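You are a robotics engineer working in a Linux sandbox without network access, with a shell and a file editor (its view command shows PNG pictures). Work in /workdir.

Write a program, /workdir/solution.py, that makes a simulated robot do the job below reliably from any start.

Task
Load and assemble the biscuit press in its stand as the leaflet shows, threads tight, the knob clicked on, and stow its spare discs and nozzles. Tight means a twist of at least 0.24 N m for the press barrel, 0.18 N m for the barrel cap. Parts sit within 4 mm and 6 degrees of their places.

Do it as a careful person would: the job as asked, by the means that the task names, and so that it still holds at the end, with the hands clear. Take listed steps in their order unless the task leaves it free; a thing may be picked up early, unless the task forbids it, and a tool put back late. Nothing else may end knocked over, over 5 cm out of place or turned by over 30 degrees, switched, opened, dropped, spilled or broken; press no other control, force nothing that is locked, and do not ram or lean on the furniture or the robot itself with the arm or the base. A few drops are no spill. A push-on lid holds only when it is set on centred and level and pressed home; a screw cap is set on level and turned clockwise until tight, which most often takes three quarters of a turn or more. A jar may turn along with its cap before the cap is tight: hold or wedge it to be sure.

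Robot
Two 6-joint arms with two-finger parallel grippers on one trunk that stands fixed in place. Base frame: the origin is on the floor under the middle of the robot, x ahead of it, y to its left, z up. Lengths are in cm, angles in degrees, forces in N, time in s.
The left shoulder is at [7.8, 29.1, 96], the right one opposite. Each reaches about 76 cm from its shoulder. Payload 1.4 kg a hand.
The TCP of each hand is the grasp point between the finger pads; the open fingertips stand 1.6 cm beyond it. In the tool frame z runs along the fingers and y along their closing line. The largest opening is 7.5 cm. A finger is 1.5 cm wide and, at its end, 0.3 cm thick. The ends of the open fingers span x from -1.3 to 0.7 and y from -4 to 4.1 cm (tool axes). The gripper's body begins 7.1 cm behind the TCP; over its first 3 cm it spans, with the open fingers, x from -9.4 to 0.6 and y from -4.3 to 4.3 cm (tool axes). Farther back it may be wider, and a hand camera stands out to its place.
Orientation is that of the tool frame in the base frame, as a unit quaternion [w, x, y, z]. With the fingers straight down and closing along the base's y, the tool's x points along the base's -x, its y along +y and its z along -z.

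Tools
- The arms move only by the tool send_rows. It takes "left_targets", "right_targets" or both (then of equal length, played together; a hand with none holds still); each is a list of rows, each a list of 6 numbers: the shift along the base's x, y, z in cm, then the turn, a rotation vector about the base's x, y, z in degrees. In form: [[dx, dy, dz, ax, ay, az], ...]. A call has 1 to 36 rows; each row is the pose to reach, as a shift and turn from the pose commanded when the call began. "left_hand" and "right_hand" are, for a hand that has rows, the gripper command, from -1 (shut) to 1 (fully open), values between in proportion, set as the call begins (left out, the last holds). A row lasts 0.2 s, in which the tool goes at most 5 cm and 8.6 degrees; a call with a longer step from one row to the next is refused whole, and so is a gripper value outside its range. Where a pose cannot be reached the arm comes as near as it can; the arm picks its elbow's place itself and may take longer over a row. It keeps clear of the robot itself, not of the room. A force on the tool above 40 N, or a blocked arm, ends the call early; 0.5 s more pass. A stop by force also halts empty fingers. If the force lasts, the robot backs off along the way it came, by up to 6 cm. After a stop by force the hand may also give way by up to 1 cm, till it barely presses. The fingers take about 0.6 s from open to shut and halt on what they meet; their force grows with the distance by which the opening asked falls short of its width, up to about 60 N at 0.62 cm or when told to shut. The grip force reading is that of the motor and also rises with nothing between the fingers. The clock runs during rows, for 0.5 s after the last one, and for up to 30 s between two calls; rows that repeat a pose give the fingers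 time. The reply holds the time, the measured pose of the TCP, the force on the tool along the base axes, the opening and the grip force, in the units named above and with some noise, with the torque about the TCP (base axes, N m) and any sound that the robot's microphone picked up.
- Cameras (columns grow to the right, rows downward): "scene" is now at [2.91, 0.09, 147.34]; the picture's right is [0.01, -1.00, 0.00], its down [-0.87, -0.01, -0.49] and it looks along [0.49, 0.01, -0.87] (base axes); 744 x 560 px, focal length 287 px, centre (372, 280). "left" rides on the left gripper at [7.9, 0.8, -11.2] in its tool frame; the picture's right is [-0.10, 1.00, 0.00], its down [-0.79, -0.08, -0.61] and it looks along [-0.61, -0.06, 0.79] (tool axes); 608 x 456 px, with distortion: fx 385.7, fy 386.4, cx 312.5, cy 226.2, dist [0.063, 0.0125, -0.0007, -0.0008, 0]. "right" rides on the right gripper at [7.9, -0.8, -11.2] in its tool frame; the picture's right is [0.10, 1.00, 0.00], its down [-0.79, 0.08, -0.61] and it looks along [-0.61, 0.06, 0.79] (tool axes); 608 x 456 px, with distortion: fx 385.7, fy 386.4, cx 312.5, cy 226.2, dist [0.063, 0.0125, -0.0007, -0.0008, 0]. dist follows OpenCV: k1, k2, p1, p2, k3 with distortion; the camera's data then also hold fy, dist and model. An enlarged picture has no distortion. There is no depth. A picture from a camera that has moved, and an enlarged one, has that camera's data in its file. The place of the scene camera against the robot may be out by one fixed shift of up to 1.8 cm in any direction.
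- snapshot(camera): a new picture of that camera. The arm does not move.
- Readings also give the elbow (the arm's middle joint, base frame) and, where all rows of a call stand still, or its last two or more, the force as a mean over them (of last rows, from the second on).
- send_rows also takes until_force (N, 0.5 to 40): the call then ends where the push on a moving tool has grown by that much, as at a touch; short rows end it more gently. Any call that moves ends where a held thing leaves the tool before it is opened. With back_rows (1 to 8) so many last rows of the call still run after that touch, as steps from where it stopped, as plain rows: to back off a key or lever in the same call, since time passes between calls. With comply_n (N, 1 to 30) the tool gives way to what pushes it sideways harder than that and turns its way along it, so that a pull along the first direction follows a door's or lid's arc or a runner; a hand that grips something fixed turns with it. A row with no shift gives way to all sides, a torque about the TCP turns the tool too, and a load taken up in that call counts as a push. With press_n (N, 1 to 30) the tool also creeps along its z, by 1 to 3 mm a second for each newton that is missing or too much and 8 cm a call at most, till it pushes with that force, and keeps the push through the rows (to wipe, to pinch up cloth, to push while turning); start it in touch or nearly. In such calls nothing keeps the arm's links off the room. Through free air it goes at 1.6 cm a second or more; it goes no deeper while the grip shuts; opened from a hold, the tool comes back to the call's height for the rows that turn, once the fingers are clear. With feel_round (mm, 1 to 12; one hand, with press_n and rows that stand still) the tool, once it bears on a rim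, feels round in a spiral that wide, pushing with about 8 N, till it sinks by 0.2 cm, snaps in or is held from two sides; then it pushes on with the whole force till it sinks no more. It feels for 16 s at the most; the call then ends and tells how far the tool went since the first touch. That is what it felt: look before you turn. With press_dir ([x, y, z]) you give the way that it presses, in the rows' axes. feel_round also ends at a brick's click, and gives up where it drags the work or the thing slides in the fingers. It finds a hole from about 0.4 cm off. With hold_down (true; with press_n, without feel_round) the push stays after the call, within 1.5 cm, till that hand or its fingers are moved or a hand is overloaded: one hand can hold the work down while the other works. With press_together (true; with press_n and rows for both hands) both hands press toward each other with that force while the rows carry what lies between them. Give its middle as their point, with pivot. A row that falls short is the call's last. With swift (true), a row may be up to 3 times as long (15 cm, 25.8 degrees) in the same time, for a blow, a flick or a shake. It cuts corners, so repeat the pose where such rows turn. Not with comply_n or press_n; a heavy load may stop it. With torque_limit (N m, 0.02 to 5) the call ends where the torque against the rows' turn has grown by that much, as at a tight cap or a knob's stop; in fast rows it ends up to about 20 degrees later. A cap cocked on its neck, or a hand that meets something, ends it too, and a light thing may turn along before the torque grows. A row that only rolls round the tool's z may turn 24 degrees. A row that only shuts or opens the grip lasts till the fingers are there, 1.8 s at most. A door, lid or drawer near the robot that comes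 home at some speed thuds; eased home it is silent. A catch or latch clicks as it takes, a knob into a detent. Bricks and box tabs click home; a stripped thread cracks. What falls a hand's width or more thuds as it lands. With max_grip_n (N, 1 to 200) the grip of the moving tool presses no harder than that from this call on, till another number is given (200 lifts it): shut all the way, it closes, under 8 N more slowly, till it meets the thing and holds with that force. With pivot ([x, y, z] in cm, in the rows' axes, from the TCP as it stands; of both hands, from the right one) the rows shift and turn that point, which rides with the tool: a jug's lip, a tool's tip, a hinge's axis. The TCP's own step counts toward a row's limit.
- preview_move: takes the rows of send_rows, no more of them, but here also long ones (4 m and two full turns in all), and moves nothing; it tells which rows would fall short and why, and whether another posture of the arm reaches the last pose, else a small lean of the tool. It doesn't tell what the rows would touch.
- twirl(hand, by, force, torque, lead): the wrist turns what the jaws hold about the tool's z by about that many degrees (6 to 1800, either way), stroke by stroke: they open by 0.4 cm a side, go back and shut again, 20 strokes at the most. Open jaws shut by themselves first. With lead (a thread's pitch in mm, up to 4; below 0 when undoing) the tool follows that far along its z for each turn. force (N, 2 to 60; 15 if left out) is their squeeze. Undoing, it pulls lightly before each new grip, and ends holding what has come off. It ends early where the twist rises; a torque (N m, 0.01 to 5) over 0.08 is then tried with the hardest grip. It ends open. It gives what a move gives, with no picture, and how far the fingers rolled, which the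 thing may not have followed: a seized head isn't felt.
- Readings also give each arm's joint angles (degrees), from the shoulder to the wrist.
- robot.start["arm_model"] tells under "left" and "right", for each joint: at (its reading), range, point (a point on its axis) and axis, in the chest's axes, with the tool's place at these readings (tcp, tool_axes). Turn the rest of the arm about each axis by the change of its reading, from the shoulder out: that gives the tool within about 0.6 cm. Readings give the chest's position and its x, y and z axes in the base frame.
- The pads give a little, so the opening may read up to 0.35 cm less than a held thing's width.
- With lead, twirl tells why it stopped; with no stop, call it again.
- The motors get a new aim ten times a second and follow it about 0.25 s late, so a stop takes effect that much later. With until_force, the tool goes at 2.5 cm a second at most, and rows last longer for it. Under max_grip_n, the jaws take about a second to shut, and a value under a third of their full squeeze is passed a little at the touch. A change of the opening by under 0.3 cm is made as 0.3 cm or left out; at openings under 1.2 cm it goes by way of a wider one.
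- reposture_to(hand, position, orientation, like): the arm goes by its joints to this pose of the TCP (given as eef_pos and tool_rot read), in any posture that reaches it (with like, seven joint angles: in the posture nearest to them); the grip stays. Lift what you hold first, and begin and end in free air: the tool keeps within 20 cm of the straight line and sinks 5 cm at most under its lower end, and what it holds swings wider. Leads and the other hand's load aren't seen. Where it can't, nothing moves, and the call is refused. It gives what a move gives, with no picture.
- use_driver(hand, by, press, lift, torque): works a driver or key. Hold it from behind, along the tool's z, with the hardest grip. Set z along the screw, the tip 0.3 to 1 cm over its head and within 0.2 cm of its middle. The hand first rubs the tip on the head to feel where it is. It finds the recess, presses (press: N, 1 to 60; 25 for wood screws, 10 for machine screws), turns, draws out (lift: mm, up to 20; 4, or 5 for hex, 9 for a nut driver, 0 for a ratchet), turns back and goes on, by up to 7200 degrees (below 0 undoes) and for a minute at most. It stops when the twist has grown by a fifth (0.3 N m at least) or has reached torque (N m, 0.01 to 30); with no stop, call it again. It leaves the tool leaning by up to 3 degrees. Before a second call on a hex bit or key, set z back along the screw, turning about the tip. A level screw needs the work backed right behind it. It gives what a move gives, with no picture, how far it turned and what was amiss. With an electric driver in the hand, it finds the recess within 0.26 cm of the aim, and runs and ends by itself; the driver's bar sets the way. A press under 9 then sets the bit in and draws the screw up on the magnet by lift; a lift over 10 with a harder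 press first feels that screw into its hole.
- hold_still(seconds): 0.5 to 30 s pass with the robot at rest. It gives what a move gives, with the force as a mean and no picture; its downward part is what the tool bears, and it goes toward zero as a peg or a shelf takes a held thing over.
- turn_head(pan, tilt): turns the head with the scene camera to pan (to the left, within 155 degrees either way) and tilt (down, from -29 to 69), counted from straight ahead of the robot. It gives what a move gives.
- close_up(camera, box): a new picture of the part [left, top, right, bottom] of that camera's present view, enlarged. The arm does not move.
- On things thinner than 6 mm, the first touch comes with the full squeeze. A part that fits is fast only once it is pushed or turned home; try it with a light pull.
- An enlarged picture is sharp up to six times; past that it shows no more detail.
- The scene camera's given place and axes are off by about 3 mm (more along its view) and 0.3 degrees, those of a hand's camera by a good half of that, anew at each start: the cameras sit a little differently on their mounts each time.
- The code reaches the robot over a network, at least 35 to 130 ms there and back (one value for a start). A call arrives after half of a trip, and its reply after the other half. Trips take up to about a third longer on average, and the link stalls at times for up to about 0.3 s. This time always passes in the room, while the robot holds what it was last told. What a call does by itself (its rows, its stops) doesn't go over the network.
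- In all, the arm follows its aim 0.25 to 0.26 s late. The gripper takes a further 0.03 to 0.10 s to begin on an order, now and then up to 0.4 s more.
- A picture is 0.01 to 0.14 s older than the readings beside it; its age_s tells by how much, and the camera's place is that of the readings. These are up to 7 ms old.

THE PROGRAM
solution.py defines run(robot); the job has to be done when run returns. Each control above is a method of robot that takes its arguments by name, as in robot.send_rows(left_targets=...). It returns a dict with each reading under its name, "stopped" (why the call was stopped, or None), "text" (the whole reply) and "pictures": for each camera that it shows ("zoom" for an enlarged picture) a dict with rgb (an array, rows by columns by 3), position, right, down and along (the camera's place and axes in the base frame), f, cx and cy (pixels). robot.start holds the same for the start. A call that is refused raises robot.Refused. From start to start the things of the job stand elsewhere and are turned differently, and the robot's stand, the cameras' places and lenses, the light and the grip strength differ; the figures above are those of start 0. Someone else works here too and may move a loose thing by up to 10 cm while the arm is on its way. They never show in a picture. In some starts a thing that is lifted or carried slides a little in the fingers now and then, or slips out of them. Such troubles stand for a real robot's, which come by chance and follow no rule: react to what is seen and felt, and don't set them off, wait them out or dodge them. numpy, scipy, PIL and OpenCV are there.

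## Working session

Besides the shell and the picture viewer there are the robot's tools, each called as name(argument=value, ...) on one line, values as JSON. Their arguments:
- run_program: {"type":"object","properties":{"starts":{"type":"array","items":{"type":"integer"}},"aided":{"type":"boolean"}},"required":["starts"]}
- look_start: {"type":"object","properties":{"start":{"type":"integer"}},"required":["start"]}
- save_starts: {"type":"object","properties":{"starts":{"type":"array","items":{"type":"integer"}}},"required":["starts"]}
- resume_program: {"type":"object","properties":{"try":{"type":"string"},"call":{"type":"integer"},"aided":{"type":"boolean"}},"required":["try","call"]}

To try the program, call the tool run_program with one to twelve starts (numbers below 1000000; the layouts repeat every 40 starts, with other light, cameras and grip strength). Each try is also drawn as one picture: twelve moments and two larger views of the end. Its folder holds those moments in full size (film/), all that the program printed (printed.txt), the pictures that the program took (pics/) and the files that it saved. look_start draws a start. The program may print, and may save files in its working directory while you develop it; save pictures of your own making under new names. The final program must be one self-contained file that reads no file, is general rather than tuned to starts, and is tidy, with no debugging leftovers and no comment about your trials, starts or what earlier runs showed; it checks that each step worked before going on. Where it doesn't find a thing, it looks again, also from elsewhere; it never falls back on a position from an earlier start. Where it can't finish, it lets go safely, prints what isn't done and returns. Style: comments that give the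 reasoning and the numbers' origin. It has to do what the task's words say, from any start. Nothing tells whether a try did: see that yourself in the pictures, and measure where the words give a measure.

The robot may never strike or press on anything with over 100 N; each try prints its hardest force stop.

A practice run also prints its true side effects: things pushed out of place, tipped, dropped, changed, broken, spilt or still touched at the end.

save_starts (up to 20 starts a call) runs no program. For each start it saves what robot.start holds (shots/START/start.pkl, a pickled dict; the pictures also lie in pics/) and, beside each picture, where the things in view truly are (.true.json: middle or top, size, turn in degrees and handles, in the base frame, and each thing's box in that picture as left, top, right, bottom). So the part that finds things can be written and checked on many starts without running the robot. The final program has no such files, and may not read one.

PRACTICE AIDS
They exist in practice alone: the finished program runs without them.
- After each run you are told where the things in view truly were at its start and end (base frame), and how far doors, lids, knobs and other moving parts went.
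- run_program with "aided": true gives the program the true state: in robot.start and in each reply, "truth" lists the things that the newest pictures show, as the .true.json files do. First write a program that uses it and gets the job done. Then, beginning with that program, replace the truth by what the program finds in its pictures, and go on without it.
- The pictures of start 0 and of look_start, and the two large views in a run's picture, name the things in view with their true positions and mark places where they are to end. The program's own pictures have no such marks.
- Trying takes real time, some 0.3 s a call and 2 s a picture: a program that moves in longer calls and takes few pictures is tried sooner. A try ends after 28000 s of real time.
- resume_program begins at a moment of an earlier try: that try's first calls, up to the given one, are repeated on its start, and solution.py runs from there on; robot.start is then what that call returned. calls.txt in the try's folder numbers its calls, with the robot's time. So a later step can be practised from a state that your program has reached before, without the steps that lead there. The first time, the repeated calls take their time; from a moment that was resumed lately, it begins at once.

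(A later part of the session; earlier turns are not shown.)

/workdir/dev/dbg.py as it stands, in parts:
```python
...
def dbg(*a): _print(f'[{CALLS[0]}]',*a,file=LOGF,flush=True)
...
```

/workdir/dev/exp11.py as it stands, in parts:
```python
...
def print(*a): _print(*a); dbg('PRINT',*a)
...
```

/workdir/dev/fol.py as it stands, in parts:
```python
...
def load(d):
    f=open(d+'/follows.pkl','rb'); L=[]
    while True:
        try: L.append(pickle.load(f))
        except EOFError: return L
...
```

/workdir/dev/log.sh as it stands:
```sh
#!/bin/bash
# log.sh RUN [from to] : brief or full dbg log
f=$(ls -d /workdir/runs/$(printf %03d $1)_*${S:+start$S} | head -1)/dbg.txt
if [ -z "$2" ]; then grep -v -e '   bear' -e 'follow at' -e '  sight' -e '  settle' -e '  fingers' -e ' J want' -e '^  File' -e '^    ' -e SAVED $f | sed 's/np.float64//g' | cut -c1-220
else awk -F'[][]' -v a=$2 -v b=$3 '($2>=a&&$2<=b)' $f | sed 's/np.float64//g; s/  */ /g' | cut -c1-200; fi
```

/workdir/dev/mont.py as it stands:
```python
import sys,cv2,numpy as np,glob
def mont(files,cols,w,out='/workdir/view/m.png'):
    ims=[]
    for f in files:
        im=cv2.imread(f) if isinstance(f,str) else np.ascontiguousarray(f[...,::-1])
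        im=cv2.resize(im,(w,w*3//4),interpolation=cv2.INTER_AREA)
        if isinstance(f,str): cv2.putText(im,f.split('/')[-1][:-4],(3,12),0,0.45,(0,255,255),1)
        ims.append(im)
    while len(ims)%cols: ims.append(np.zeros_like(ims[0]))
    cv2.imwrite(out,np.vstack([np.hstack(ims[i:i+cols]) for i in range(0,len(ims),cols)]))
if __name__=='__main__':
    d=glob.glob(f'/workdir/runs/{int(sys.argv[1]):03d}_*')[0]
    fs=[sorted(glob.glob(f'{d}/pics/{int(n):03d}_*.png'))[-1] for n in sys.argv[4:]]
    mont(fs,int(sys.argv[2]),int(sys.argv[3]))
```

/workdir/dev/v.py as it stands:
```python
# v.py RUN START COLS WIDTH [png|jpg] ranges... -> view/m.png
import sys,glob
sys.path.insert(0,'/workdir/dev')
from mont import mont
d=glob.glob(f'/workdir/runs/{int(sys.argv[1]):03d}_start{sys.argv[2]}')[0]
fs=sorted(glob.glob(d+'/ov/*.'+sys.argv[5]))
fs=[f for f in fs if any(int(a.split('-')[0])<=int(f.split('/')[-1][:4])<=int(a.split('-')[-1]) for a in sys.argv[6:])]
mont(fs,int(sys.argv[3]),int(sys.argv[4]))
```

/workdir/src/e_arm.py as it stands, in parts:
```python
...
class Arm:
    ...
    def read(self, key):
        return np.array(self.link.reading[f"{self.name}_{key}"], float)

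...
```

```bash
cd /workdir; S=31 dev/log.sh 50 409 530 | grep -v -e 'follow at' -e settle | cut -c1-170; python3 dev/v.py 50 31 4 480 jpg 410-500
```

```text
[409] take ('left', (0.2), 'tilt', (8.0)) 0.4s
[411] sight stand True sc 0.82 0.82/0.82 col 0.94 seen 102 cam [-0.13 0.01 -0.08 -0.01 -0.09 -0.03] body [ 0.04 -0. 0. 0. 0. -0.03]
[411] sight plunger True sc 0.47 0.47/0.47 col 0.71 seen 11 cam [ 0.03 0.05 0.02 -0.02 0.04 -0. ] body [-0. -0.02 -0. 0.17 -0.46 0. ]
[411] sight_load knob True sc 0.51 0.51/0.52 col 0.89 seen 13 cam [-0. 0. -0. -0. 0. 0.] body [ 0.01 -0. 0.03 -0.29 -0.03 -0. ]
[414] sight stand True sc 0.89 0.89/0.90 col 0.93 seen 82 cam [-0.07 -0.02 -0.01 -0.05 -0.13 -0.06] body [0.02 0.03 0. 0. 0. 0.07]
[414] sight plunger False sc 0.00 0.00/0.00 col 0.61 seen 2 cam [0. 0. 0. 0. 0. 0.] body [0. 0. 0. 0. 0. 0.]
[414] sight_load knob True sc 0.53 0.53/0.53 col 0.87 seen 13 cam [ 0. 0. -0. 0. 0. 0.] body [-0. -0.01 0.02 -0.13 -0.15 -0. ]
[426] lower -0.09339467525657597 0.0s
[427] sight stand True sc 0.84 0.84/0.84 col 0.92 seen 83 cam [-0.01 0.02 0.03 0.04 -0.1 0.03] body [-0.02 -0.03 -0. -0. 0. -0.08]
[427] sight_load knob True sc 0.52 0.52/0.52 col 0.87 seen 13 cam [-0. 0. -0. 0. 0. 0.] body [ 0. -0.01 0.01 -0.23 -0. -0. ]
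[427] gauge knob 0.04 sc 0.61 load [-5.72 0.08 16.3 ] el cap[39.2, 4.2, 85.8]y174t0 r knob[39.5, 4.2, 90.7]y70t1
[428] fingers 4.4 -> 4.44 0.1
[430] sight stand True sc 0.86 0.86/0.86 col 0.94 seen 79 cam [-0.01 -0. -0.01 0.02 -0.09 -0.01] body [-0.01 -0. 0. -0. 0. 0.03]
[430] sight knob True sc 0.37 0.06/0.37 col 0.89 seen 16 cam [-0.07 -0.05 -0.02 0.04 -0.07 0.03] body [ 0.42 0.25 0.19 -0.15 0.92 -0. ]
[430] seated? knob (array([0.45, 0.26, 0.19]), (0.9)) 
[432] sight stand True sc 0.83 0.83/0.83 col 0.96 seen 149 cam [-0.08 0.07 -0.13 -0.18 0.06 -0.05] body [ 0.04 -0.01 0. 0. 0. 0.04]
[432] sight knob False sc 0.21 0.21/0.21 col 0.91 seen 24 cam [-0.05 0. -0.03 -0.03 -0.04 0.01] body [0.26 0.06 0.33 0.54 1.3 0.01]
[432] seated? knob None 
[434] sight stand True sc 0.69 0.69/0.69 col 0.83 seen 70 cam [-0.02 -0.02 -0.02 -0.09 0.01 0.02] body [ 0.01 0.01 -0. 0. 0. -0.06]
[434] sight knob True sc 0.49 0.49/0.52 col 0.95 seen 24 cam [-0.13 -0.02 -0.01 0. -0.1 0.02] body [0.61 0.13 0.09 0.45 1.44 0.01]
[434] seated? knob (array([0.66, 0.11, 0.09]), (1.5)) 
[434] PRINT At the knob: the knob is not seen in its place.
[441] look_round {'stand': [40, -1, 75], 'drying': [42, -22, 75], 'saucer': [26, 0, 74], 'knob': None, 'blue d': [40, -26, 77], 'yellow': [44, -25, 77], 'first ': [19, -9
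[442] sight stand False sc 0.00 0.00/0.00 col 0.60 seen 0 cam [0. 0. 0. 0. 0. 0.] body [0. 0. 0. 0. 0. 0.]
[444] sight stand True sc 0.84 0.84/0.84 col 0.95 seen 159 cam [-0.11 -0. -0.13 -0.25 0. -0.16] body [0.04 0.03 0. 0. 0. 0.15]
[444] sight knob True sc 0.23 0.23/0.19 col 0.86 seen 22 cam [-0.05 -0.01 -0.03 -0.02 -0.04 0.01] body [ 0.24 0.11 0.37 -0.59 0.75 0. ]
[444] seated? knob (array([0.27, 0.13, 0.37]), (1.0)) 
[446] sight stand True sc 0.69 0.69/0.69 col 0.84 seen 69 cam [ 0.02 0. -0. -0.03 -0.12 0.21] body [-0.03 0. -0. 0. -0. -0.25]
[446] sight knob True sc 0.49 0.49/0.50 col 0.96 seen 24 cam [-0.12 -0.02 -0.01 0. -0.09 0.02] body [0.62 0.12 0.07 0.42 1.09 0. ]
[446] seated? knob (array([0.66, 0.1 , 0.07]), (1.2)) 
[448] find_missing [] 0.0s
[449] fingers 5.6 -> 5.54 0.0
[451] sight knob True sc 0.26 0.26/0.26 col 0.96 seen 21 cam [-0. -0.01 -0.05 0.01 -0.05 -0. ] body [-0.26 0.15 0. -0.01 0.05 0.1 ]
[454] sight knob False sc 0.18 0.18/0.21 col 0.90 seen 23 cam [-0.06 -0.04 0.04 0.12 0.03 -0. ] body [ 0.24 0.06 -0. -0.12 -0.02 1.51]
[457] fingers 0 -> 3.5 26.6
[458] take ('left', (0.4), 'tilt', (15.0)) 0.4s
[460] sight stand True sc 0.82 0.82/0.82 col 0.94 seen 193 cam [-0.07 0.04 -0.11 0.09 0.15 -0.17] body [ 0.04 -0.01 0. -0. 0. 0.27]
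[460] sight plunger True sc 0.63 0.63/0.63 col 0.75 seen 8 cam [ 0.02 0.01 0.01 0.01 0.01 -0. ] body [-0. -0. -0. -0.14 -0.26 -0. ]
[460] sight_load knob False sc 0.19 0.19/0.20 col 0.74 seen 20 cam [ 0. -0. -0. -0. 0. -0.] body [-0.04 0.06 0.04 0.65 -2.3 0.02]
[464] sight stand True sc 0.87 0.87/0.87 col 0.96 seen 79 cam [-0.04 -0.04 -0.06 -0.13 -0.3 0.08] body [-0.01 0.03 -0. 0. 0. -0.16]
[464] sight plunger True sc 0.43 0.43/0.43 col 0.67 seen 7 cam [-0.01 0.01 0. 0. -0. 0. ] body [ 0. -0. -0. -0.02 0.04 -0. ]
[464] sight_load knob True sc 0.28 0.22/0.28 col 0.84 seen 18 cam [-0. 0. 0. 0. 0. 0.] body [ 0.81 -0.09 -0.27 3.02 -9.56 0.4 ]
[466] sight stand True sc 0.83 0.83/0.84 col 0.96 seen 148 cam [-0.04 0.01 -0.02 -0.04 -0.25 -0. ] body [-0.01 0. -0. 0. 0. 0.01]
[466] sight plunger True sc 0.44 0.44/0.44 col 0.63 seen 6 cam [-0.02 -0.03 -0. -0.01 -0.01 0.01] body [ 0.01 0.01 -0. 0.13 0.18 0. ]
[466] sight_load knob True sc 0.22 0.22/0.25 col 0.86 seen 18 cam [-0. -0. 0. -0. 0. -0.] body [ 0.08 0.03 -0.03 0.18 -0.28 0.01]
[476] lower -0.05254339728976731 0.0s
[477] sight stand True sc 0.80 0.80/0.80 col 0.95 seen 162 cam [ 0.01 0.02 -0.01 0.03 -0.07 0.04] body [-0.03 -0.05 -0. 0. 0. -0.07]
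[477] sight_load knob True sc 0.30 0.25/0.30 col 0.86 seen 20 cam [-0. -0. -0. -0. 0. -0.] body [ 0.73 0.33 0.84 -3.03 -0.14 0.03]
[477] gauge knob -0.04 sc 0.61 load [-6.15 0.68 17.14] el cap[39.2, 4.2, 85.8]y174t0 r knob[39.0, 4.4, 91.5]y88t41
[480] sight stand True sc 0.78 0.78/0.78 col 0.95 seen 163 cam [ 0.04 0. -0.01 -0.06 -0.11 0.1 ] body [-0.04 -0.01 -0. 0. 0. -0.19]
[480] sight plunger True sc 0.25 0.25/0.27 col 0.69 seen 11 cam [ 0.05 0.03 0.02 0.02 0.03 -0.02] body [-0.01 -0.02 -0. -0.09 -0.68 -0. ]
[480] sight_load knob True sc 0.28 0.18/0.28 col 0.84 seen 19 cam [ 0. 0. 0. -0. -0. 0.] body [-0.75 -0.11 -0.3 0.25 5.34 -0.02]
[483] sight stand True sc 0.86 0.86/0.87 col 0.97 seen 137 cam [-0.06 0.03 -0.11 -0.06 -0.09 -0.05] body [ 0.03 -0. 0. 0. 0. 0.06]
[483] sight plunger True sc 0.33 0.33/0.36 col 0.69 seen 6 cam [ 0.01 0.04 0. -0. 0. -0. ] body [-0. -0.01 0. 0.09 -0.08 0. ]
[483] sight_load knob True sc 0.26 0.20/0.26 col 0.84 seen 20 cam [-0. 0. 0. 0. 0. 0.] body [-0.31 -0.43 -0.11 -3.91 3.3 0.22]
[487] sight stand True sc 0.87 0.87/0.87 col 0.96 seen 103 cam [-0.06 0. -0.01 -0.05 -0.06 -0.01] body [ 0.05 0.01 -0. 0. 0. -0.02]
[487] sight plunger True sc 0.40 0.40/0.40 col 0.66 seen 6 cam [-0. -0.02 -0. -0.01 -0. 0. ] body [ 0. 0.01 -0. 0.12 0.03 0. ]
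[487] sight_load knob True sc 0.25 0.25/0.29 col 0.81 seen 20 cam [ 0. 0. 0. 0. -0. 0.] body [-0.07 -0.05 -0.15 -0.56 0.9 0.05]
[496] lower -0.05486024339469964 0.1s
[497] sight stand True sc 0.88 0.88/0.87 col 0.95 seen 97 cam [-0.01 0.01 -0.07 0.06 -0.1 -0.01] body [-0.02 -0.03 0. -0. 0. 0.05]
[497] sight_load knob False sc 0.21 0.21/0.23 col 0.80 seen 20 cam [-0. -0. -0. -0. 0. -0.] body [ 0.08 0.03 0.03 0.01 -0.67 -0.03]
[497] gauge knob -0.04 sc 0.76 load [-5.68 0.07 16.26] el cap[39.2, 4.2, 85.8]y174t0 r knob[39.4, 4.2, 91.1]y83t29
[498] fingers 4.4 -> 4.39 0.0
[501] sight stand True sc 0.80 0.80/0.80 col 0.94 seen 208 cam [-0.03 -0. -0.08 0.01 0.25 -0.12] body [ 0.05 0.02 0. -0. -0. 0.18]
[501] sight knob True sc 0.48 0.48/0.48 col 0.89 seen 24 cam [ 0.03 0.01 -0. -0. 0. -0.02] body [-0.31 -0.07 -0.02 -0.45 0.77 0. ]
[501] seated? knob (array([-0.28, -0.05, -0.02]), (0.9)) 
[502] fingers 3 -> 2.99 0.0
[504] fingers 3 -> 2.99 0.0
[505] sight stand True sc 0.79 0.79/0.78 col 0.93 seen 83 cam [ 0.17 0.04 0.32 -0.07 0.08 0.06] body [-0.06 -0.01 -0. -0. -0. 0.06]
[505] sight cap True sc 0.67 0.67/0.67 col 0.93 seen 22 cam [ 0.06 0. -0.04 -0.06 0.06 -0.01] body [-0.01 0.01 0.03 -0.04 -0.05 -0. ]
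[508] fingers 3 -> 2.99 0.1
[509] sight stand True sc 0.77 0.77/0.76 col 0.89 seen 68 cam [-0.03 -0. 0.02 -0.02 0.08 -0.06] body [ 0.07 0.01 -0. -0. 0. 0.01]
[509] sight cap True sc 0.58 0.58/0.58 col 0.90 seen 19 cam [ 0.06 -0.02 -0.03 -0.05 0.05 -0.01] body [-0.02 0.02 0.03 -0.07 -0.06 -0. ]
[516] fingers 1.5 -> 1.5 0.0
[517] sight stand True sc 0.81 0.81/0.81 col 0.91 seen 66 cam [ 0.01 0.04 -0.01 -0.03 0.1 -0.02] body [ 0.03 -0.04 0. 0. -0. 0.02]
[517] sight cap True sc 0.45 0.45/0.46 col 0.68 seen 11 cam [ 0.06 -0.04 -0.01 -0. 0.02 -0.02] body [-0.02 0.02 0.01 -0.01 0.01 0. ]
[523] lower 0.23063398584405093 0.0s
[524] fingers 0 -> 0.62 53.9
[525] fingers 0 -> 0.0 10.7
[527] sight stand True sc 0.78 0.78/0.77 col 0.91 seen 178 cam [-0.14 0.03 -0.05 -0.18 0.02 0.13] body [ 0.05 -0.01 0. 0. 0. -0.31]
```

View /workdir/view/m.png

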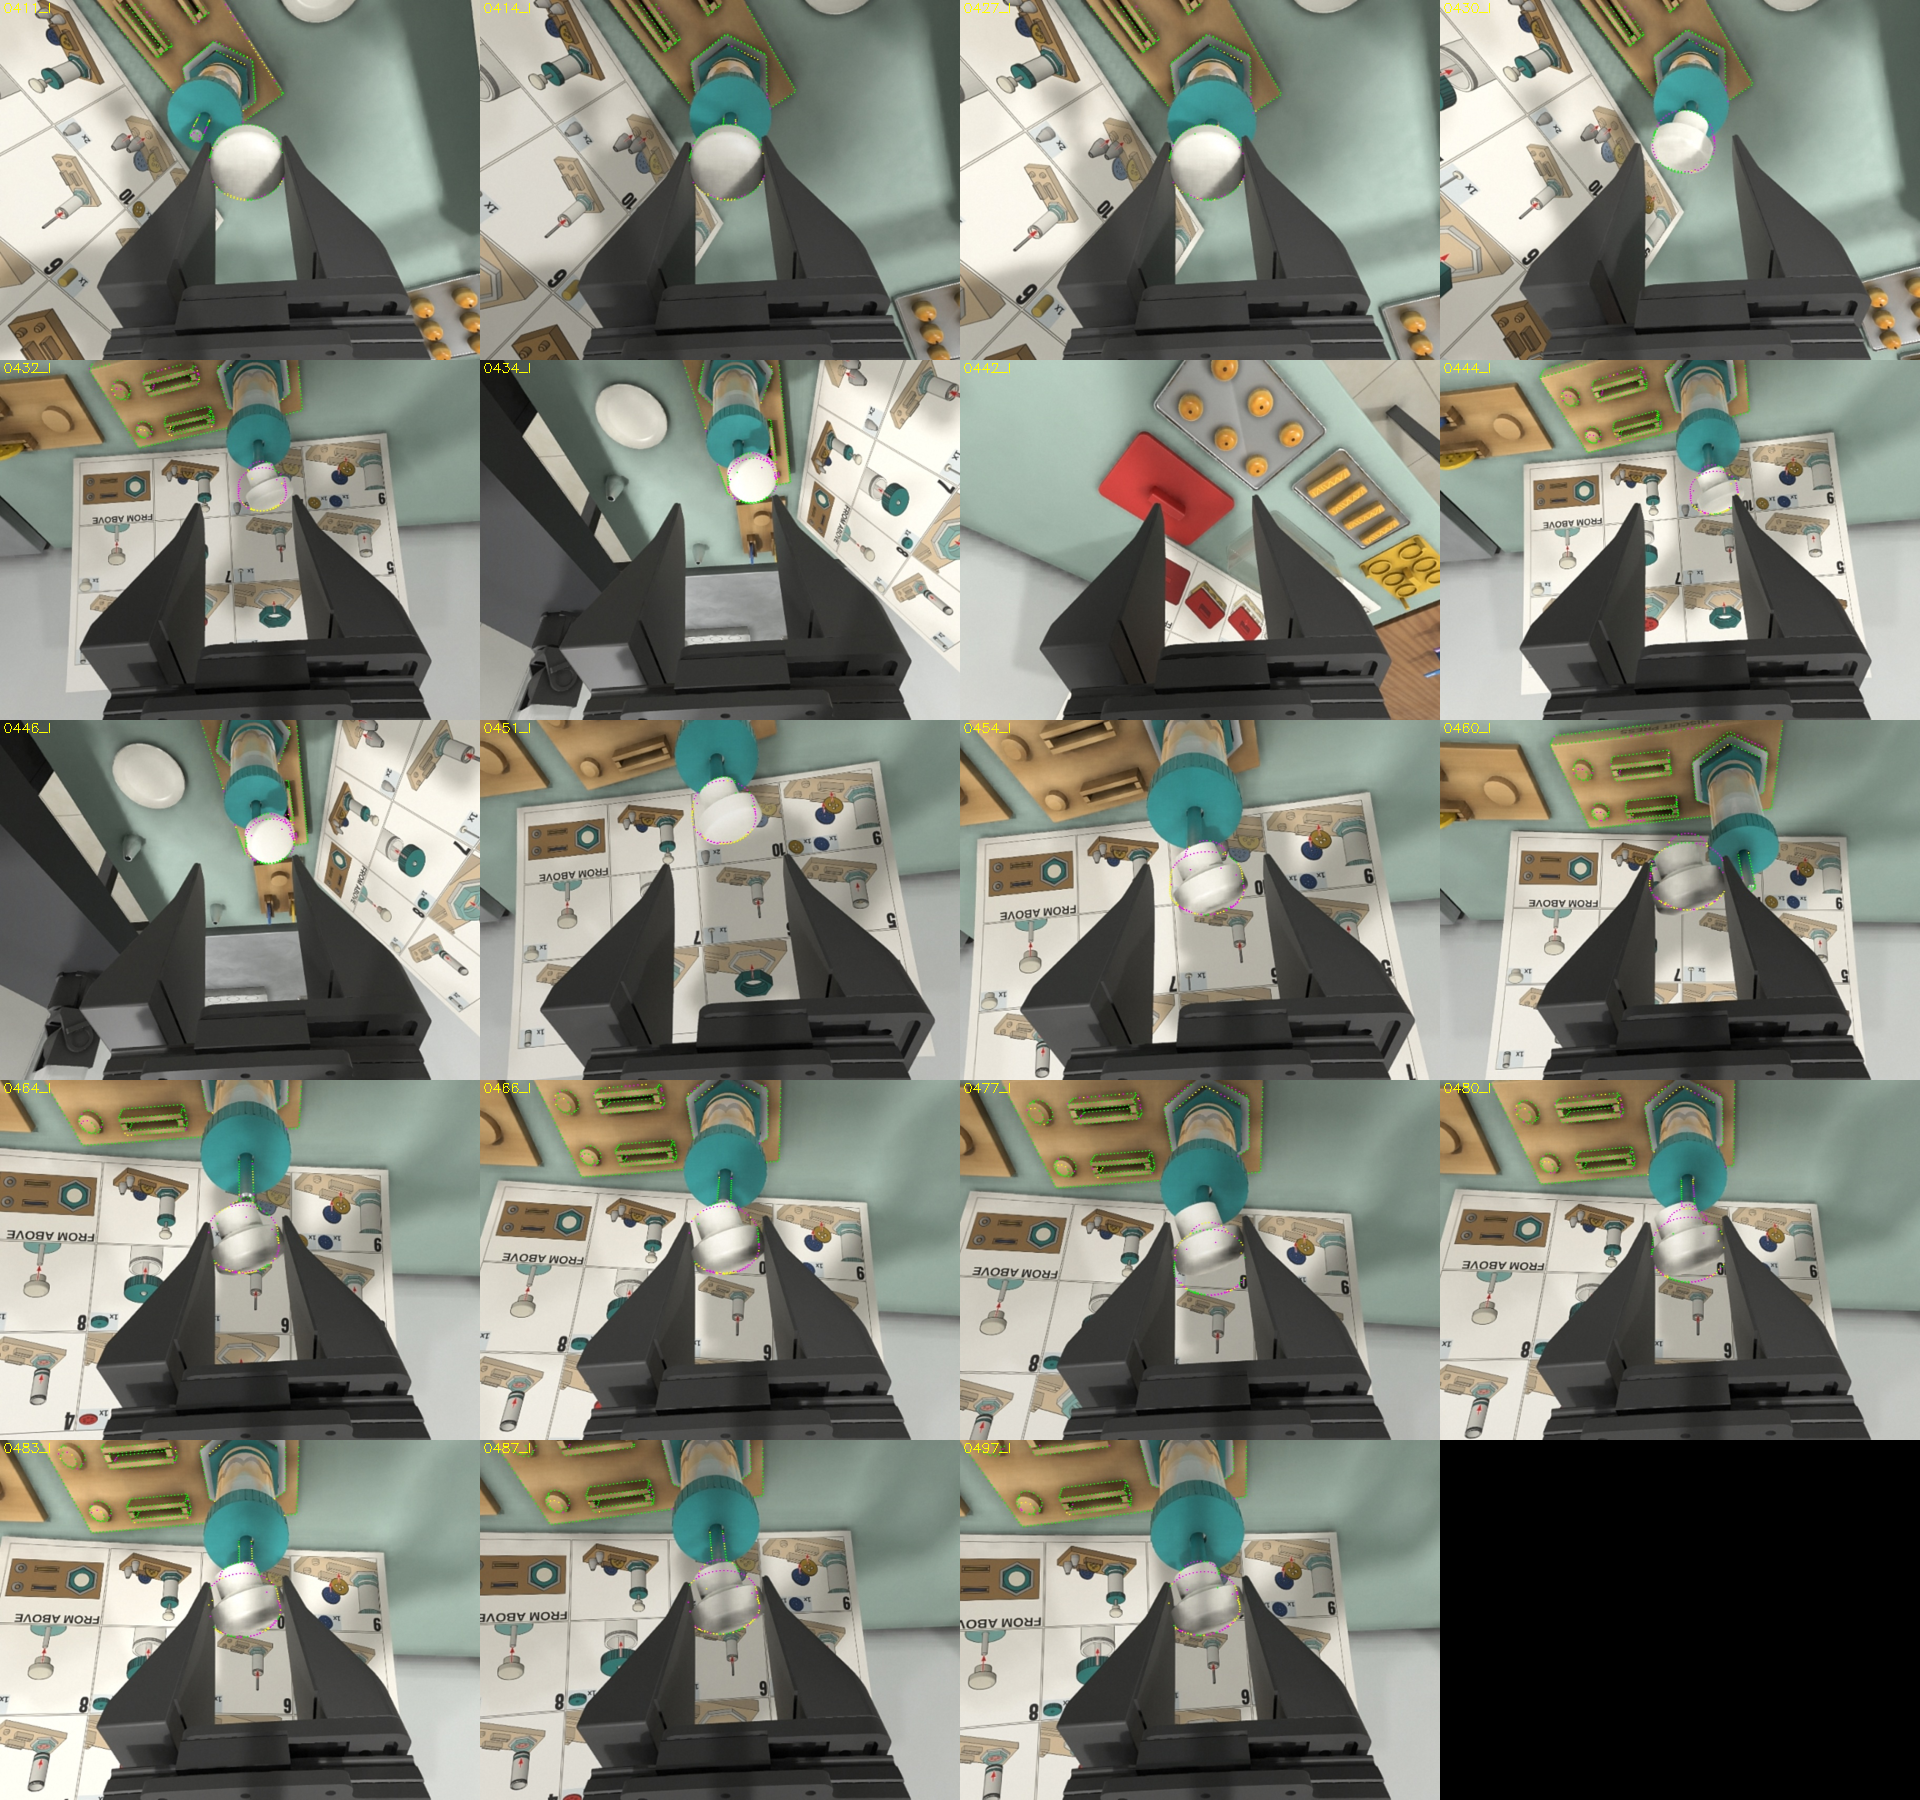

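```bash
cd /workdir; S=31 dev/log.sh 50 415 426 | grep 'follow at' | cut -c1-170; python3 - <<'EOF'
import pickle,glob
for n in (411,414,427,430,432,434,451,477,497,501,505):
    d=pickle.load(open(sorted(glob.glob(f'/workdir/runs/050_start31/ov/{n:04d}_*.pkl'))[0],'rb'))
    print(n,[(t['name'][-6:],t['centre'],t['tilt']) for t in d['truth'] if any(k in t['name'] for k in('plunger','dough','cap'))])
for r in sorted(glob.glob('/workdir/runs/050_*')):
    for l in open(r+'/dbg.txt'):
        if 'gauge knob' in l:
            n=int(l[1:l.index(']')]); d=pickle.load(open(sorted(glob.glob(f'{r}/ov/{n:04d}_*.pkl'))[0],'rb'))
            print(r[-7:],n,[(t['name'][-6:],t['centre'],t['tilt']) for t in d['truth'] if any(k in t['name'] for k in('plunger','dough','cap'))])
EOF
```

```text
[419] follow at [38.75 5.11 91.1 ] miss [-0.08 0.15 -0. 0.25 0.33 0.1 ] F [ 0.7 -0.2 0.5]
[420] follow at [38.86 5.2 91.08] miss [-0.2 0.05 -0.31 0.28 0.36 -0.1 ] F [-0.7 0.4 -0.5]
[421] follow at [38.74 5.23 90.67] miss [-0.08 0.03 -0.13 0.05 0.16 -0.01] F [-0.5 0.2 -0.6]
[422] follow at [38.76 5.14 90.41] miss [-0.08 0.12 -0.04 0.16 0.37 0.1 ] F [-0.3 -0.5 0.9]
[423] follow at [38.75 5.14 90.32] miss [-0.09 0.1 -0.24 0.31 0.2 -0. ] F [-1.4 0.2 0.9]
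[424] follow at [38.81 5.2 90.01] miss [-0.14 0.05 -0.27 0.35 0.27 -0.1 ] F [ 1.9 -0.3 3.1]
[425] follow at [38.78 5.17 89.94] miss [-0.11 0.08 -0.23 0.23 0.29 -0. ] F [1.3 0.5 1.1]
[426] follow at [38.78 5.14 89.64] miss [-0.11 0.11 -0.27 0.35 0.31 -0. ] F [1.5 0.4 4.5]
411 [('h roll', [39.2, 4.2, 78.5], 0), ('lunger', [39.2, 4.2, 85.6], 0), ('el cap', [39.2, 4.2, 85.8], 0), ('r knob', [36.0, 5.2, 94.3], 1)]
414 [('h roll', [39.2, 4.2, 78.5], 0), ('lunger', [39.2, 4.2, 85.6], 0), ('el cap', [39.2, 4.2, 85.8], 0), ('r knob', [39.4, 4.1, 92.4], 1)]
427 [('h roll', [39.3, 4.2, 78.0], 0), ('lunger', [39.2, 4.1, 84.7], 1), ('el cap', [39.2, 4.2, 85.8], 0), ('r knob', [39.5, 4.2, 90.7], 1)]
430 [('h roll', [39.3, 4.2, 78.5], 0), ('lunger', [39.2, 4.2, 85.6], 0), ('el cap', [39.2, 4.2, 85.8], 0), ('r knob', [39.9, 4.6, 91.1], 33)]
432 [('h roll', [39.3, 4.2, 78.5], 0), ('lunger', [39.2, 4.2, 85.6], 0), ('el cap', [39.2, 4.2, 85.8], 0), ('r knob', [39.9, 4.6, 91.1], 33)]
434 [('h roll', [39.3, 4.2, 78.5], 0), ('lunger', [39.2, 4.2, 85.6], 0), ('el cap', [39.2, 4.2, 85.8], 0), ('r knob', [39.9, 4.6, 91.1], 33)]
451 [('h roll', [39.3, 4.2, 78.5], 0), ('lunger', [39.2, 4.2, 85.6], 0), ('el cap', [39.2, 4.2, 85.8], 0), ('r knob', [39.9, 4.6, 91.1], 33)]
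477 [('h roll', [39.3, 4.1, 78.3], 0), ('lunger', [39.2, 4.1, 85.1], 1), ('el cap', [39.2, 4.2, 85.8], 0), ('r knob', [39.0, 4.4, 91.5], 41)]
497 [('h roll', [39.3, 4.1, 78.1], 0), ('lunger', [39.3, 4.2, 84.8], 0), ('el cap', [39.2, 4.2, 85.8], 0), ('r knob', [39.4, 4.2, 91.1], 29)]
501 [('h roll', [39.3, 4.1, 78.5], 0), ('lunger', [39.3, 4.2, 85.6], 0), ('el cap', [39.2, 4.2, 85.8], 0), ('r knob', [39.3, 4.1, 90.5], 0)]
505 [('h roll', [39.3, 4.1, 78.5], 0), ('lunger', [39.3, 4.2, 85.6], 0), ('el cap', [39.2, 4.2, 85.8], 0), ('r knob', [39.3, 4.1, 90.5], 0)]
_start0 446 [('h roll', [49.5, 8.9, 78.3], 0), ('lunger', [49.6, 9.0, 85.3], 0), ('el cap', [49.5, 9.0, 85.8], 0), ('r knob', [49.5, 8.9, 90.7], 9)]
start19 435 [('h roll', [30.2, 5.3, 78.5], 0), ('lunger', [30.3, 5.2, 85.6], 1), ('el cap', [30.3, 5.2, 85.8], 0), ('r knob', [30.3, 5.1, 90.7], 2)]
start31 427 [('h roll', [39.3, 4.2, 78.0], 0), ('lunger', [39.2, 4.1, 84.7], 1), ('el cap', [39.2, 4.2, 85.8], 0), ('r knob', [39.5, 4.2, 90.7], 1)]
start31 477 [('h roll', [39.3, 4.1, 78.3], 0), ('lunger', [39.2, 4.1, 85.1], 1), ('el cap', [39.2, 4.2, 85.8], 0), ('r knob', [39.0, 4.4, 91.5], 41)]
start31 497 [('h roll', [39.3, 4.1, 78.1], 0), ('lunger', [39.3, 4.2, 84.8], 0), ('el cap', [39.2, 4.2, 85.8], 0), ('r knob', [39.4, 4.2, 91.1], 29)]
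```

```bash
cd /workdir; cat dev/ins.py; python3 dev/ins.py knob 'runs/0[45]*'; for r in runs/049_* runs/050_* runs/046_* runs/042_*; do python3 - $r <<'EOF'
import sys,re
L=open(sys.argv[1]+'/dbg.txt').read().split('\n'); on=False; out=[]
for l in L:
    if 'sight_load knob' in l: on=True
    if on and 'follow at' in l: out.append(l.split('F [')[1].rstrip(']').split()[2])
    if on and '] lower' in l: print(sys.argv[1][5:],' '.join(out),'|',l.split()[2][:5]); out=[]; on=False
    if 'seated? knob' in l and 'done' not in dir(): print('      ',l[:80].replace('np.float64','')); done=1; on=False
EOF
done
```

```text
# ins.py PART RUNGLOB... : believed vs true offset of a held part from its receiver at the last look before lowering
exec(open('/workdir/dev/lib.py').read())
import re,os
name=sys.argv[1]
TN={'barrel':'press barrel','cap':'barrel cap','knob':'plunger knob','plunger':'plunger','dough':'chilled dough roll','ring':'six-sided end ring','first nozzle':'piping nozzle','second nozzle':'piping nozzle','red disc':'pattern disc'}
REC={'knob':'plunger','cap':'plunger','plunger':'barrel','dough':'barrel','barrel':'ring','red disc':'ring'}
P=make_parts()
for a in sys.argv[2:]:
  for d in sorted(glob.glob(f'/workdir/runs/{a}*')):
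    if not os.path.exists(d+'/dbg.txt'): continue
    lows=[(int(m[1]),float(m[2])) for m in re.finditer(r'\[(\d+)\] lower (-?[\d.]+)',open(d+'/dbg.txt').read())]
    fs=sorted(glob.glob(d+'/ov/*.pkl')); rows={}
    for f in fs:
        p=pickle.load(open(f,'rb')); c=int(f.split('/')[-1][:4])
        if p['name']!=name or not p['held'] or not p['truth']: continue
        mid=apply(p['result'][1],Z*P[name].height/2)
        st=[t for t in p['truth'] if t['name']=='press stand']
        ts=[t for t in p['truth'] if t['name']==TN[name]]
        if not ts: continue
        t=min(ts,key=lambda t:norm(np.array(t['centre'])-mid))
        if name in REC:
            r=[t for t in p['truth'] if t['name']==TN[REC[name]]]; o=[o for o in p['others'] if o[0]==REC[name]]
            if not r or not o: continue
            b=apply(o[0][1],Z*P[REC[name]].height/2); tr=np.array(r[0]['centre'])
        else:
            if not st: continue
            b=apply(p['stand'],Z*1.9); tr=np.array(st[0]['centre'])
        if norm((mid-b)[:2])>(1.5 if name in REC else 12): continue
        nxt=[l for l in lows if l[0]>c]
        if not nxt: continue
        al=np.array(p['shot']['along']); h=unit(al*(1,1,0)); e=(mid-b)-(np.array(t['centre'])-tr)
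        rows[nxt[0]]=f"{d[-11:]} {c:4d} sc {p['score']:.2f} camtilt {angle(al,-Z):3.0f} err along {e@h:5.2f} across {e@np.cross(Z,h):5.2f} z {e[2]:5.2f} tilt true {t['tilt']} bel {angle(p['result'][1][:3,2],Z):.1f} | lower {nxt[0][0]-c} calls left {nxt[0][1]:.2f}"
    for r in rows.values(): print(r)
049_start19 -0.5 -0.6 -0.6 -0.4 0.3 -0.9 0.4 | -0.08
       [422] seated? knob (array([-0.12,  0.13, -0.1 ]), (2.0)) 
049_start2 0.5 -1.2 1.4 1.2 2.6 1.2 2.3 2.7 | 0.045
       [444] seated? knob (array([ 0.15, -0.42,  0.37]), (2.2)) 
049_start3 -0.3 -0.9 -0.7 -0.7 -1.3 -1.7 -0.4 1.2 -0.4 | -0.15
       [575] seated? knob (array([ 0.13, -0.02, -0.17]), (2.4)) 
049_start38 -1.6 -0.4 -1.1 -0.8 -0.2 -0.2 1.5 -0.1 1.4 -0.1 1.1 1.8 0.2 0.7 0.7 2.8 0.5 0.6 4.2 2. 1.8 1.4 0.3 1.2 1.3 2.2 0. 1.1 0.5 2.1 | 0.298
       [586] seated? knob None 
049_start38 0.7 2.5 2.3 | 0.492
049_start38 1. 1.6 -0.1 2.1 0.9 1.7 -0.7 -0.4 1.4 0.6 0.1 1.1 2.4 | 0.244
049_start4 1.6 -0.4 -0.3 3.1 1.3 -1.2 | -0.02
       [427] seated? knob (array([-0.06, -0.09, -0.15]), (0.9)) 
049_start8 -0.8 0.9 -0.5 -0.4 -0.7 -0.4 | -0.07
       [398] seated? knob None 
050_start0 0.2 -0.8 0.7 0.2 1.2 1.3 1.7 1.8 2.6 1.8 3.7 1.1 2.3 0.3 0.5 2.2 1.5 -0.1 | -0.07
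       [449] seated? knob (array([ 0.05,  0.1 , -0.16]), (0.3)) 
050_start19 0.2 0.2 -0.2 0.3 -0.5 -1. -1.4 | -0.15
       [439] seated? knob (array([-0.16,  0.06, -0.14]), (1.3)) 
050_start31 0.5 -0.5 -0.6 0.9 0.9 3.1 1.1 4.5 | -0.09
       [430] seated? knob (array([0.45, 0.26, 0.19]), (0.9)) 
050_start31 -0.8 -2.3 -0.2 -0.1 0.6 1.6 | -0.05
050_start31 -0.9 -0.6 -0.2 0.4 0.4 1.8 2.3 3.7 | -0.05
050_start31 1. 2. 2.9 | 0.230
046_start12 -0.7 -1.2 -0.2 -0.6 0.4 | -0.15
       [553] seated? knob (array([-0.05, -0.06, -0.33]), (6.4)) 
046_start4 0.6 2.3 2.5 1.3 2.8 -0.3 | -0.00
       [405] seated? knob (array([-0.04, -0.06, -0.18]), (7.2)) 
042_start5 -0.3 0.5 0.8 1.2 0.7 3.1 4.4 2.6 2.8 | 0.046
       [557] seated? knob (array([-0.1 , -0.01, -0.18]), (4.4)) 
```

```bash
cd /workdir; for p in knob cap dough plunger barrel; do echo $p; python3 dev/ins.py $p 049 050 046 042 | cut -c1-130; done
```

```text
knob
049_start19  409 sc 0.22 camtilt   7 err along  0.10 across  0.05 z -0.05 tilt true 1 bel 0.8 | lower 9 calls left -0.09
/049_start2  430 sc 0.35 camtilt  21 err along -0.04 across  0.12 z -0.08 tilt true 1 bel 1.0 | lower 11 calls left 0.05
/049_start3  555 sc 0.38 camtilt  11 err along -0.14 across -0.00 z  0.01 tilt true 6 bel 0.8 | lower 16 calls left -0.15
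049_start38  552 sc 0.22 camtilt  70 err along -0.14 across -0.07 z -0.02 tilt true 4 bel 0.3 | lower 30 calls left 0.30
049_start38  740 sc 0.24 camtilt  76 err along  0.02 across -0.07 z -0.06 tilt true 5 bel 0.8 | lower 14 calls left 0.24
/049_start4  416 sc 0.38 camtilt  34 err along -0.12 across  0.06 z  0.09 tilt true 2 bel 1.0 | lower 8 calls left -0.03
/049_start8  386 sc 0.20 camtilt  60 err along  0.02 across  0.01 z -0.10 tilt true 2 bel 0.3 | lower 8 calls left -0.08
/050_start0  426 sc 0.48 camtilt  11 err along  0.03 across -0.14 z  0.09 tilt true 10 bel 0.3 | lower 19 calls left -0.07
/050_start0  446 sc 0.50 camtilt  11 err along -0.08 across -0.01 z -0.29 tilt true 9 bel 0.7 | lower 23 calls left 0.27
050_start19  425 sc 0.32 camtilt  12 err along  0.06 across  0.17 z -0.02 tilt true 2 bel 1.0 | lower 9 calls left -0.16
050_start19  435 sc 0.35 camtilt  11 err along -0.02 across  0.06 z  0.00 tilt true 2 bel 0.6 | lower 23 calls left 0.33
050_start31  414 sc 0.53 camtilt  30 err along -0.10 across  0.16 z  0.07 tilt true 1 bel 0.3 | lower 12 calls left -0.09
050_start31  466 sc 0.22 camtilt  43 err along  0.05 across -0.12 z -0.68 tilt true 40 bel 0.8 | lower 10 calls left -0.05
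050_start31  487 sc 0.25 camtilt  51 err along -0.05 across -0.11 z -0.35 tilt true 30 bel 0.8 | lower 9 calls left -0.05
050_start31  497 sc 0.21 camtilt  52 err along  0.06 across -0.09 z -1.18 tilt true 29 bel 0.5 | lower 26 calls left 0.23
046_start12  542 sc 0.21 camtilt  69 err along  0.22 across  0.02 z  0.07 tilt true 4 bel 0.1 | lower 7 calls left -0.15
/046_start4  395 sc 0.38 camtilt  33 err along -0.12 across  0.02 z  0.12 tilt true 2 bel 1.0 | lower 7 calls left -0.00
/042_start5  544 sc 0.43 camtilt  32 err along -0.12 across  0.06 z  0.00 tilt true 3 bel 0.7 | lower 10 calls left 0.05
cap
049_start19  287 sc 0.60 camtilt  28 err along  0.00 across  0.05 z  0.05 tilt true 1 bel 0.3 | lower 16 calls left 2.79
049_start19  310 sc 0.59 camtilt  28 err along -0.05 across -0.01 z -0.00 tilt true 1 bel 0.1 | lower 15 calls left -0.02
/049_start2  307 sc 0.41 camtilt  74 err along -0.08 across  0.00 z  0.07 tilt true 1 bel 0.5 | lower 19 calls left 0.34
/049_start3  433 sc 0.64 camtilt  31 err along -0.05 across -0.03 z  0.03 tilt true 0 bel 0.6 | lower 22 calls left 0.28
049_start38  416 sc 0.62 camtilt  67 err along -0.18 across  0.00 z  0.14 tilt true 0 bel 0.1 | lower 16 calls left 0.44
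/049_start4  312 sc 0.65 camtilt  30 err along -0.01 across  0.08 z  0.01 tilt true 0 bel 0.2 | lower 17 calls left 0.00
/049_start8  281 sc 0.59 camtilt  66 err along -0.08 across  0.11 z -0.05 tilt true 1 bel 0.6 | lower 17 calls left 0.21
/050_start0  318 sc 0.66 camtilt  30 err along -0.12 across -0.02 z  0.02 tilt true 1 bel 0.2 | lower 20 calls left 0.16
050_start19  328 sc 0.57 camtilt  28 err along -0.07 across  0.14 z  0.09 tilt true 1 bel 0.3 | lower 17 calls left 0.01
050_start31  312 sc 0.73 camtilt  38 err along -0.10 across -0.01 z  0.05 tilt true 1 bel 0.5 | lower 15 calls left -0.01
050_start38  426 sc 0.52 camtilt  75 err along  0.39 across -0.03 z -0.03 tilt true 0 bel 0.3 | lower 18 calls left -0.44
046_start12  377 sc 0.48 camtilt  75 err along -0.03 across  0.03 z  0.08 tilt true 0 bel 0.5 | lower 16 calls left 0.33
/046_start4  299 sc 0.65 camtilt  30 err along -0.06 across  0.09 z -0.03 tilt true 1 bel 0.4 | lower 12 calls left 0.04
/042_start5  349 sc 0.62 camtilt  40 err along  0.02 across -0.01 z  0.02 tilt true 1 bel 0.5 | lower 20 calls left 0.34
dough
049_start19  220 sc 0.49 camtilt   5 err along -0.04 across  0.25 z  0.02 tilt true 0 bel 1.0 | lower 12 calls left -0.16
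/049_start2  237 sc 0.31 camtilt  28 err along  0.07 across  0.10 z -0.19 tilt true 1 bel 0.5 | lower 8 calls left -0.13
/049_start3  277 sc 0.43 camtilt  30 err along -0.06 across  0.17 z -0.09 tilt true 2 bel 0.8 | lower 21 calls left -0.12
/049_start3  331 sc 0.41 camtilt  33 err along  0.07 across -0.05 z -0.14 tilt true 2 bel 0.8 | lower 73 calls left 0.01
049_start38  335 sc 0.55 camtilt  15 err along  0.14 across -0.08 z -0.57 tilt true 2 bel 1.1 | lower 13 calls left -0.27
/049_start4  246 sc 0.32 camtilt  35 err along  0.21 across -0.09 z -0.24 tilt true 3 bel 1.6 | lower 8 calls left -0.20
/049_start8  208 sc 0.27 camtilt  36 err along  0.17 across  0.16 z -0.04 tilt true 2 bel 0.7 | lower 7 calls left -0.08
/050_start0  249 sc 0.35 camtilt  29 err along  0.24 across  0.08 z -0.24 tilt true 3 bel 1.9 | lower 9 calls left -0.17
050_start19  254 sc 0.53 camtilt   4 err along -0.01 across -0.08 z  0.20 tilt true 1 bel 1.3 | lower 20 calls left -0.04
050_start22  314 sc 0.39 camtilt  21 err along  0.06 across  0.08 z -0.14 tilt true 1 bel 1.1 | lower 14 calls left -0.54
050_start31  246 sc 0.34 camtilt  36 err along -0.01 across  0.29 z -0.04 tilt true 3 bel 0.5 | lower 7 calls left -0.14
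050_start38  339 sc 0.31 camtilt  70 err along  0.46 across -0.22 z -0.05 tilt true 1 bel 0.5 | lower 14 calls left -0.14
046_start12  301 sc 0.33 camtilt  67 err along  0.40 across -0.32 z -0.06 tilt true 0 bel 0.9 | lower 9 calls left -0.04
/046_start4  225 sc 0.35 camtilt  30 err along  0.06 across  0.08 z -0.13 tilt true 1 bel 0.3 | lower 14 calls left -0.45
/042_start5  282 sc 0.33 camtilt  34 err along  0.17 across  0.26 z -0.08 tilt true 3 bel 0.8 | lower 7 calls left -0.11
plunger
049_start19  251 sc 0.63 camtilt  41 err along  0.11 across -0.01 z  0.13 tilt true 0 bel 0.5 | lower 15 calls left 0.01
/049_start2  265 sc 0.72 camtilt  60 err along  0.12 across  0.05 z  0.12 tilt true 1 bel 0.4 | lower 17 calls left -0.25
/049_start3  381 sc 0.37 camtilt  23 err along  0.31 across  0.08 z -0.11 tilt true 1 bel 3.3 | lower 23 calls left 0.01
049_start38  374 sc 0.73 camtilt  75 err along -0.31 across -0.03 z  0.36 tilt true 1 bel 1.1 | lower 17 calls left -0.10
/049_start4  272 sc 0.71 camtilt  54 err along  0.11 across -0.05 z  0.12 tilt true 1 bel 0.3 | lower 20 calls left 0.04
/049_start8  241 sc 0.67 camtilt   5 err along -0.08 across -0.03 z  0.03 tilt true 1 bel 0.7 | lower 17 calls left 0.03
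/050_start0  280 sc 0.56 camtilt  21 err along  0.05 across  0.01 z  0.14 tilt true 0 bel 0.4 | lower 18 calls left 0.03
050_start19  292 sc 0.60 camtilt  36 err along  0.15 across  0.06 z  0.21 tilt true 0 bel 2.2 | lower 17 calls left 0.03
050_start31  275 sc 0.69 camtilt  21 err along  0.06 across  0.08 z  0.08 tilt true 1 bel 0.4 | lower 16 calls left -0.12
050_start38  382 sc 0.71 camtilt  75 err along  4.24 across -4.67 z -2.53 tilt true 0 bel 0.1 | lower 16 calls left 0.13
046_start12  336 sc 0.74 camtilt  73 err along -0.15 across -0.04 z  0.16 tilt true 3 bel 0.4 | lower 17 calls left -0.11
/046_start4  259 sc 0.64 camtilt  23 err along -0.01 across  0.04 z  0.18 tilt true 1 bel 0.8 | lower 22 calls left -0.03
/042_start5  308 sc 0.66 camtilt  28 err along -0.00 across -0.05 z  0.00 tilt true 1 bel 0.1 | lower 22 calls left -0.01
barrel
049_start19  126 sc 0.36 camtilt  35 err along -0.08 across  0.07 z  0.02 tilt true 1 bel 0.3 | lower 7 calls left 1.09
049_start19  135 sc 0.30 camtilt  34 err along -0.07 across  0.03 z  0.51 tilt true 1 bel 0.2 | lower 5 calls left 0.09
/049_start2  125 sc 0.32 camtilt  36 err along -0.10 across  0.03 z -0.03 tilt true 1 bel 0.2 | lower 5 calls left 1.10
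/049_start2  132 sc 0.33 camtilt  36 err along -0.08 across -0.02 z -0.15 tilt true 1 bel 0.2 | lower 5 calls left 1.19
/049_start2  141 sc 0.30 camtilt  36 err along -0.01 across -0.01 z -0.11 tilt true 0 bel 0.8 | lower 5 calls left 1.19
/049_start2  148 sc 0.29 camtilt  35 err along -0.07 across  0.09 z  0.53 tilt true 0 bel 0.9 | lower 3 calls left 0.03
/049_start3  159 sc 0.32 camtilt  38 err along -0.09 across  0.05 z  0.01 tilt true 1 bel 0.3 | lower 7 calls left 1.05
/049_start3  172 sc 0.28 camtilt  38 err along -0.01 across -0.06 z  0.43 tilt true 0 bel 1.6 | lower 3 calls left 0.20
049_start38  133 sc 0.44 camtilt  61 err along  0.03 across  0.05 z -0.19 tilt true 2 bel 0.3 | lower 15 calls left 0.80
049_start38  152 sc 0.38 camtilt  62 err along  0.25 across -0.10 z  0.44 tilt true 0 bel 1.4 | lower 2 calls left 0.72
/049_start4  131 sc 0.32 camtilt  38 err along  0.00 across  0.08 z -0.12 tilt true 0 bel 0.6 | lower 8 calls left 0.99
/049_start4  143 sc 0.28 camtilt  38 err along -0.03 across  0.10 z -0.14 tilt true 1 bel 0.8 | lower 5 calls left 1.09
/049_start4  156 sc 0.28 camtilt  38 err along -0.10 across  0.06 z  0.09 tilt true 0 bel 1.0 | lower 4 calls left 1.25
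/049_start4  164 sc 0.29 camtilt  37 err along -0.24 across  0.05 z  0.49 tilt true 1 bel 0.7 | lower 3 calls left 0.16
/049_start8  115 sc 0.30 camtilt  36 err along -0.11 across  0.04 z -0.06 tilt true 1 bel 0.4 | lower 11 calls left 0.97
/049_start8  129 sc 0.27 camtilt  37 err along -0.05 across -0.03 z  0.41 tilt true 2 bel 0.6 | lower 3 calls left 0.21
/050_start0  148 sc 0.37 camtilt  37 err along -0.00 across  0.09 z -0.23 tilt true 1 bel 0.6 | lower 9 calls left 1.00
/050_start0  163 sc 0.37 camtilt  37 err along  0.02 across  0.02 z -0.18 tilt true 1 bel 0.4 | lower 3 calls left 0.24
050_start17  157 sc 0.33 camtilt  37 err along -0.24 across  0.12 z  0.05 tilt true 2 bel 0.1 | lower 7 calls left 1.06
050_start17  167 sc 0.30 camtilt  38 err along -0.10 across -0.01 z  0.59 tilt true 0 bel 1.3 | lower 3 calls left 0.19
050_start19  135 sc 0.33 camtilt  35 err along -0.17 across  0.00 z -0.09 tilt true 1 bel 0.3 | lower 7 calls left 1.09
050_start19  145 sc 0.34 camtilt  35 err along -0.12 across -0.02 z -0.03 tilt true 1 bel 0.2 | lower 7 calls left 1.01
050_start19  155 sc 0.29 camtilt  35 err along -0.05 across -0.01 z  0.41 tilt true 1 bel 0.7 | lower 3 calls left 0.19
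050_start22  185 sc 0.33 camtilt  28 err along -0.06 across -0.03 z -0.12 tilt true 1 bel 0.3 | lower 12 calls left 0.93
050_start22  200 sc 0.26 camtilt  27 err along -0.15 across  0.08 z  0.64 tilt true 0 bel 0.3 | lower 4 calls left 0.15
050_start31  132 sc 0.36 camtilt  38 err along -0.00 across  0.03 z -0.28 tilt true 1 bel 0.5 | lower 5 calls left 0.87
050_start31  139 sc 0.33 camtilt  37 err along -0.02 across -0.02 z -0.20 tilt true 1 bel 0.7 | lower 7 calls left 1.09
050_start31  149 sc 0.26 camtilt  38 err along -0.17 across -0.02 z  0.57 tilt true 1 bel 1.2 | lower 6 calls left 0.12
050_start38  143 sc 0.44 camtilt  60 err along  0.06 across  0.02 z -0.24 tilt true 2 bel 0.3 | lower 12 calls left 0.92
050_start38  157 sc 0.42 camtilt  60 err along  0.09 across -0.04 z -0.25 tilt true 2 bel 0.2 | lower 11 calls left 0.98
050_start38  172 sc 0.39 camtilt  60 err along -0.47 across  0.01 z  0.65 tilt true 0 bel 3.0 | lower 4 calls left 0.18
046_start12  178 sc 0.42 camtilt  59 err along  0.08 across -0.04 z -0.29 tilt true 1 bel 0.2 | lower 4 calls left -0.28
046_start19  121 sc 0.29 camtilt  35 err along -0.25 across  0.03 z  0.23 tilt true 2 bel 0.5 | lower 7 calls left 0.53
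046_start19  136 sc 0.27 camtilt  35 err along -0.24 across  0.08 z  0.22 tilt true 2 bel 0.4 | lower 3 calls left 0.54
046_start19  146 sc 0.28 camtilt  35 err along -0.32 across  0.03 z  0.27 tilt true 2 bel 0.1 | lower 4 calls left 0.49
046_start19  190 sc 0.26 camtilt  36 err along -0.30 across  0.05 z  0.23 tilt true 1 bel 0.1 | lower 5 calls left 0.43
046_start19  201 sc 0.26 camtilt  36 err along -0.28 across  0.04 z  0.20 tilt true 1 bel 0.0 | lower 6 calls left 0.33
/046_start3  129 sc 0.25 camtilt  37 err along -0.33 across  0.01 z  0.37 tilt true 1 bel 1.1 | lower 5 calls left 0.41
/046_start3  143 sc 0.23 camtilt  35 err along -0.10 across  0.04 z  0.99 tilt true 2 bel 0.3 | lower 14 calls left 1.70
046_start38  128 sc 0.39 camtilt  62 err along  0.13 across  0.01 z -0.43 tilt true 1 bel 0.5 | lower 1 calls left -0.18
/046_start4  139 sc 0.30 camtilt  38 err along -0.20 across  0.01 z -0.11 tilt true 1 bel 0.5 | lower 4 calls left -0.01
/042_start5  141 sc 0.37 camtilt  35 err along -0.11 across  0.10 z -0.03 tilt true 1 bel 0.1 | lower 3 calls left -0.02
```

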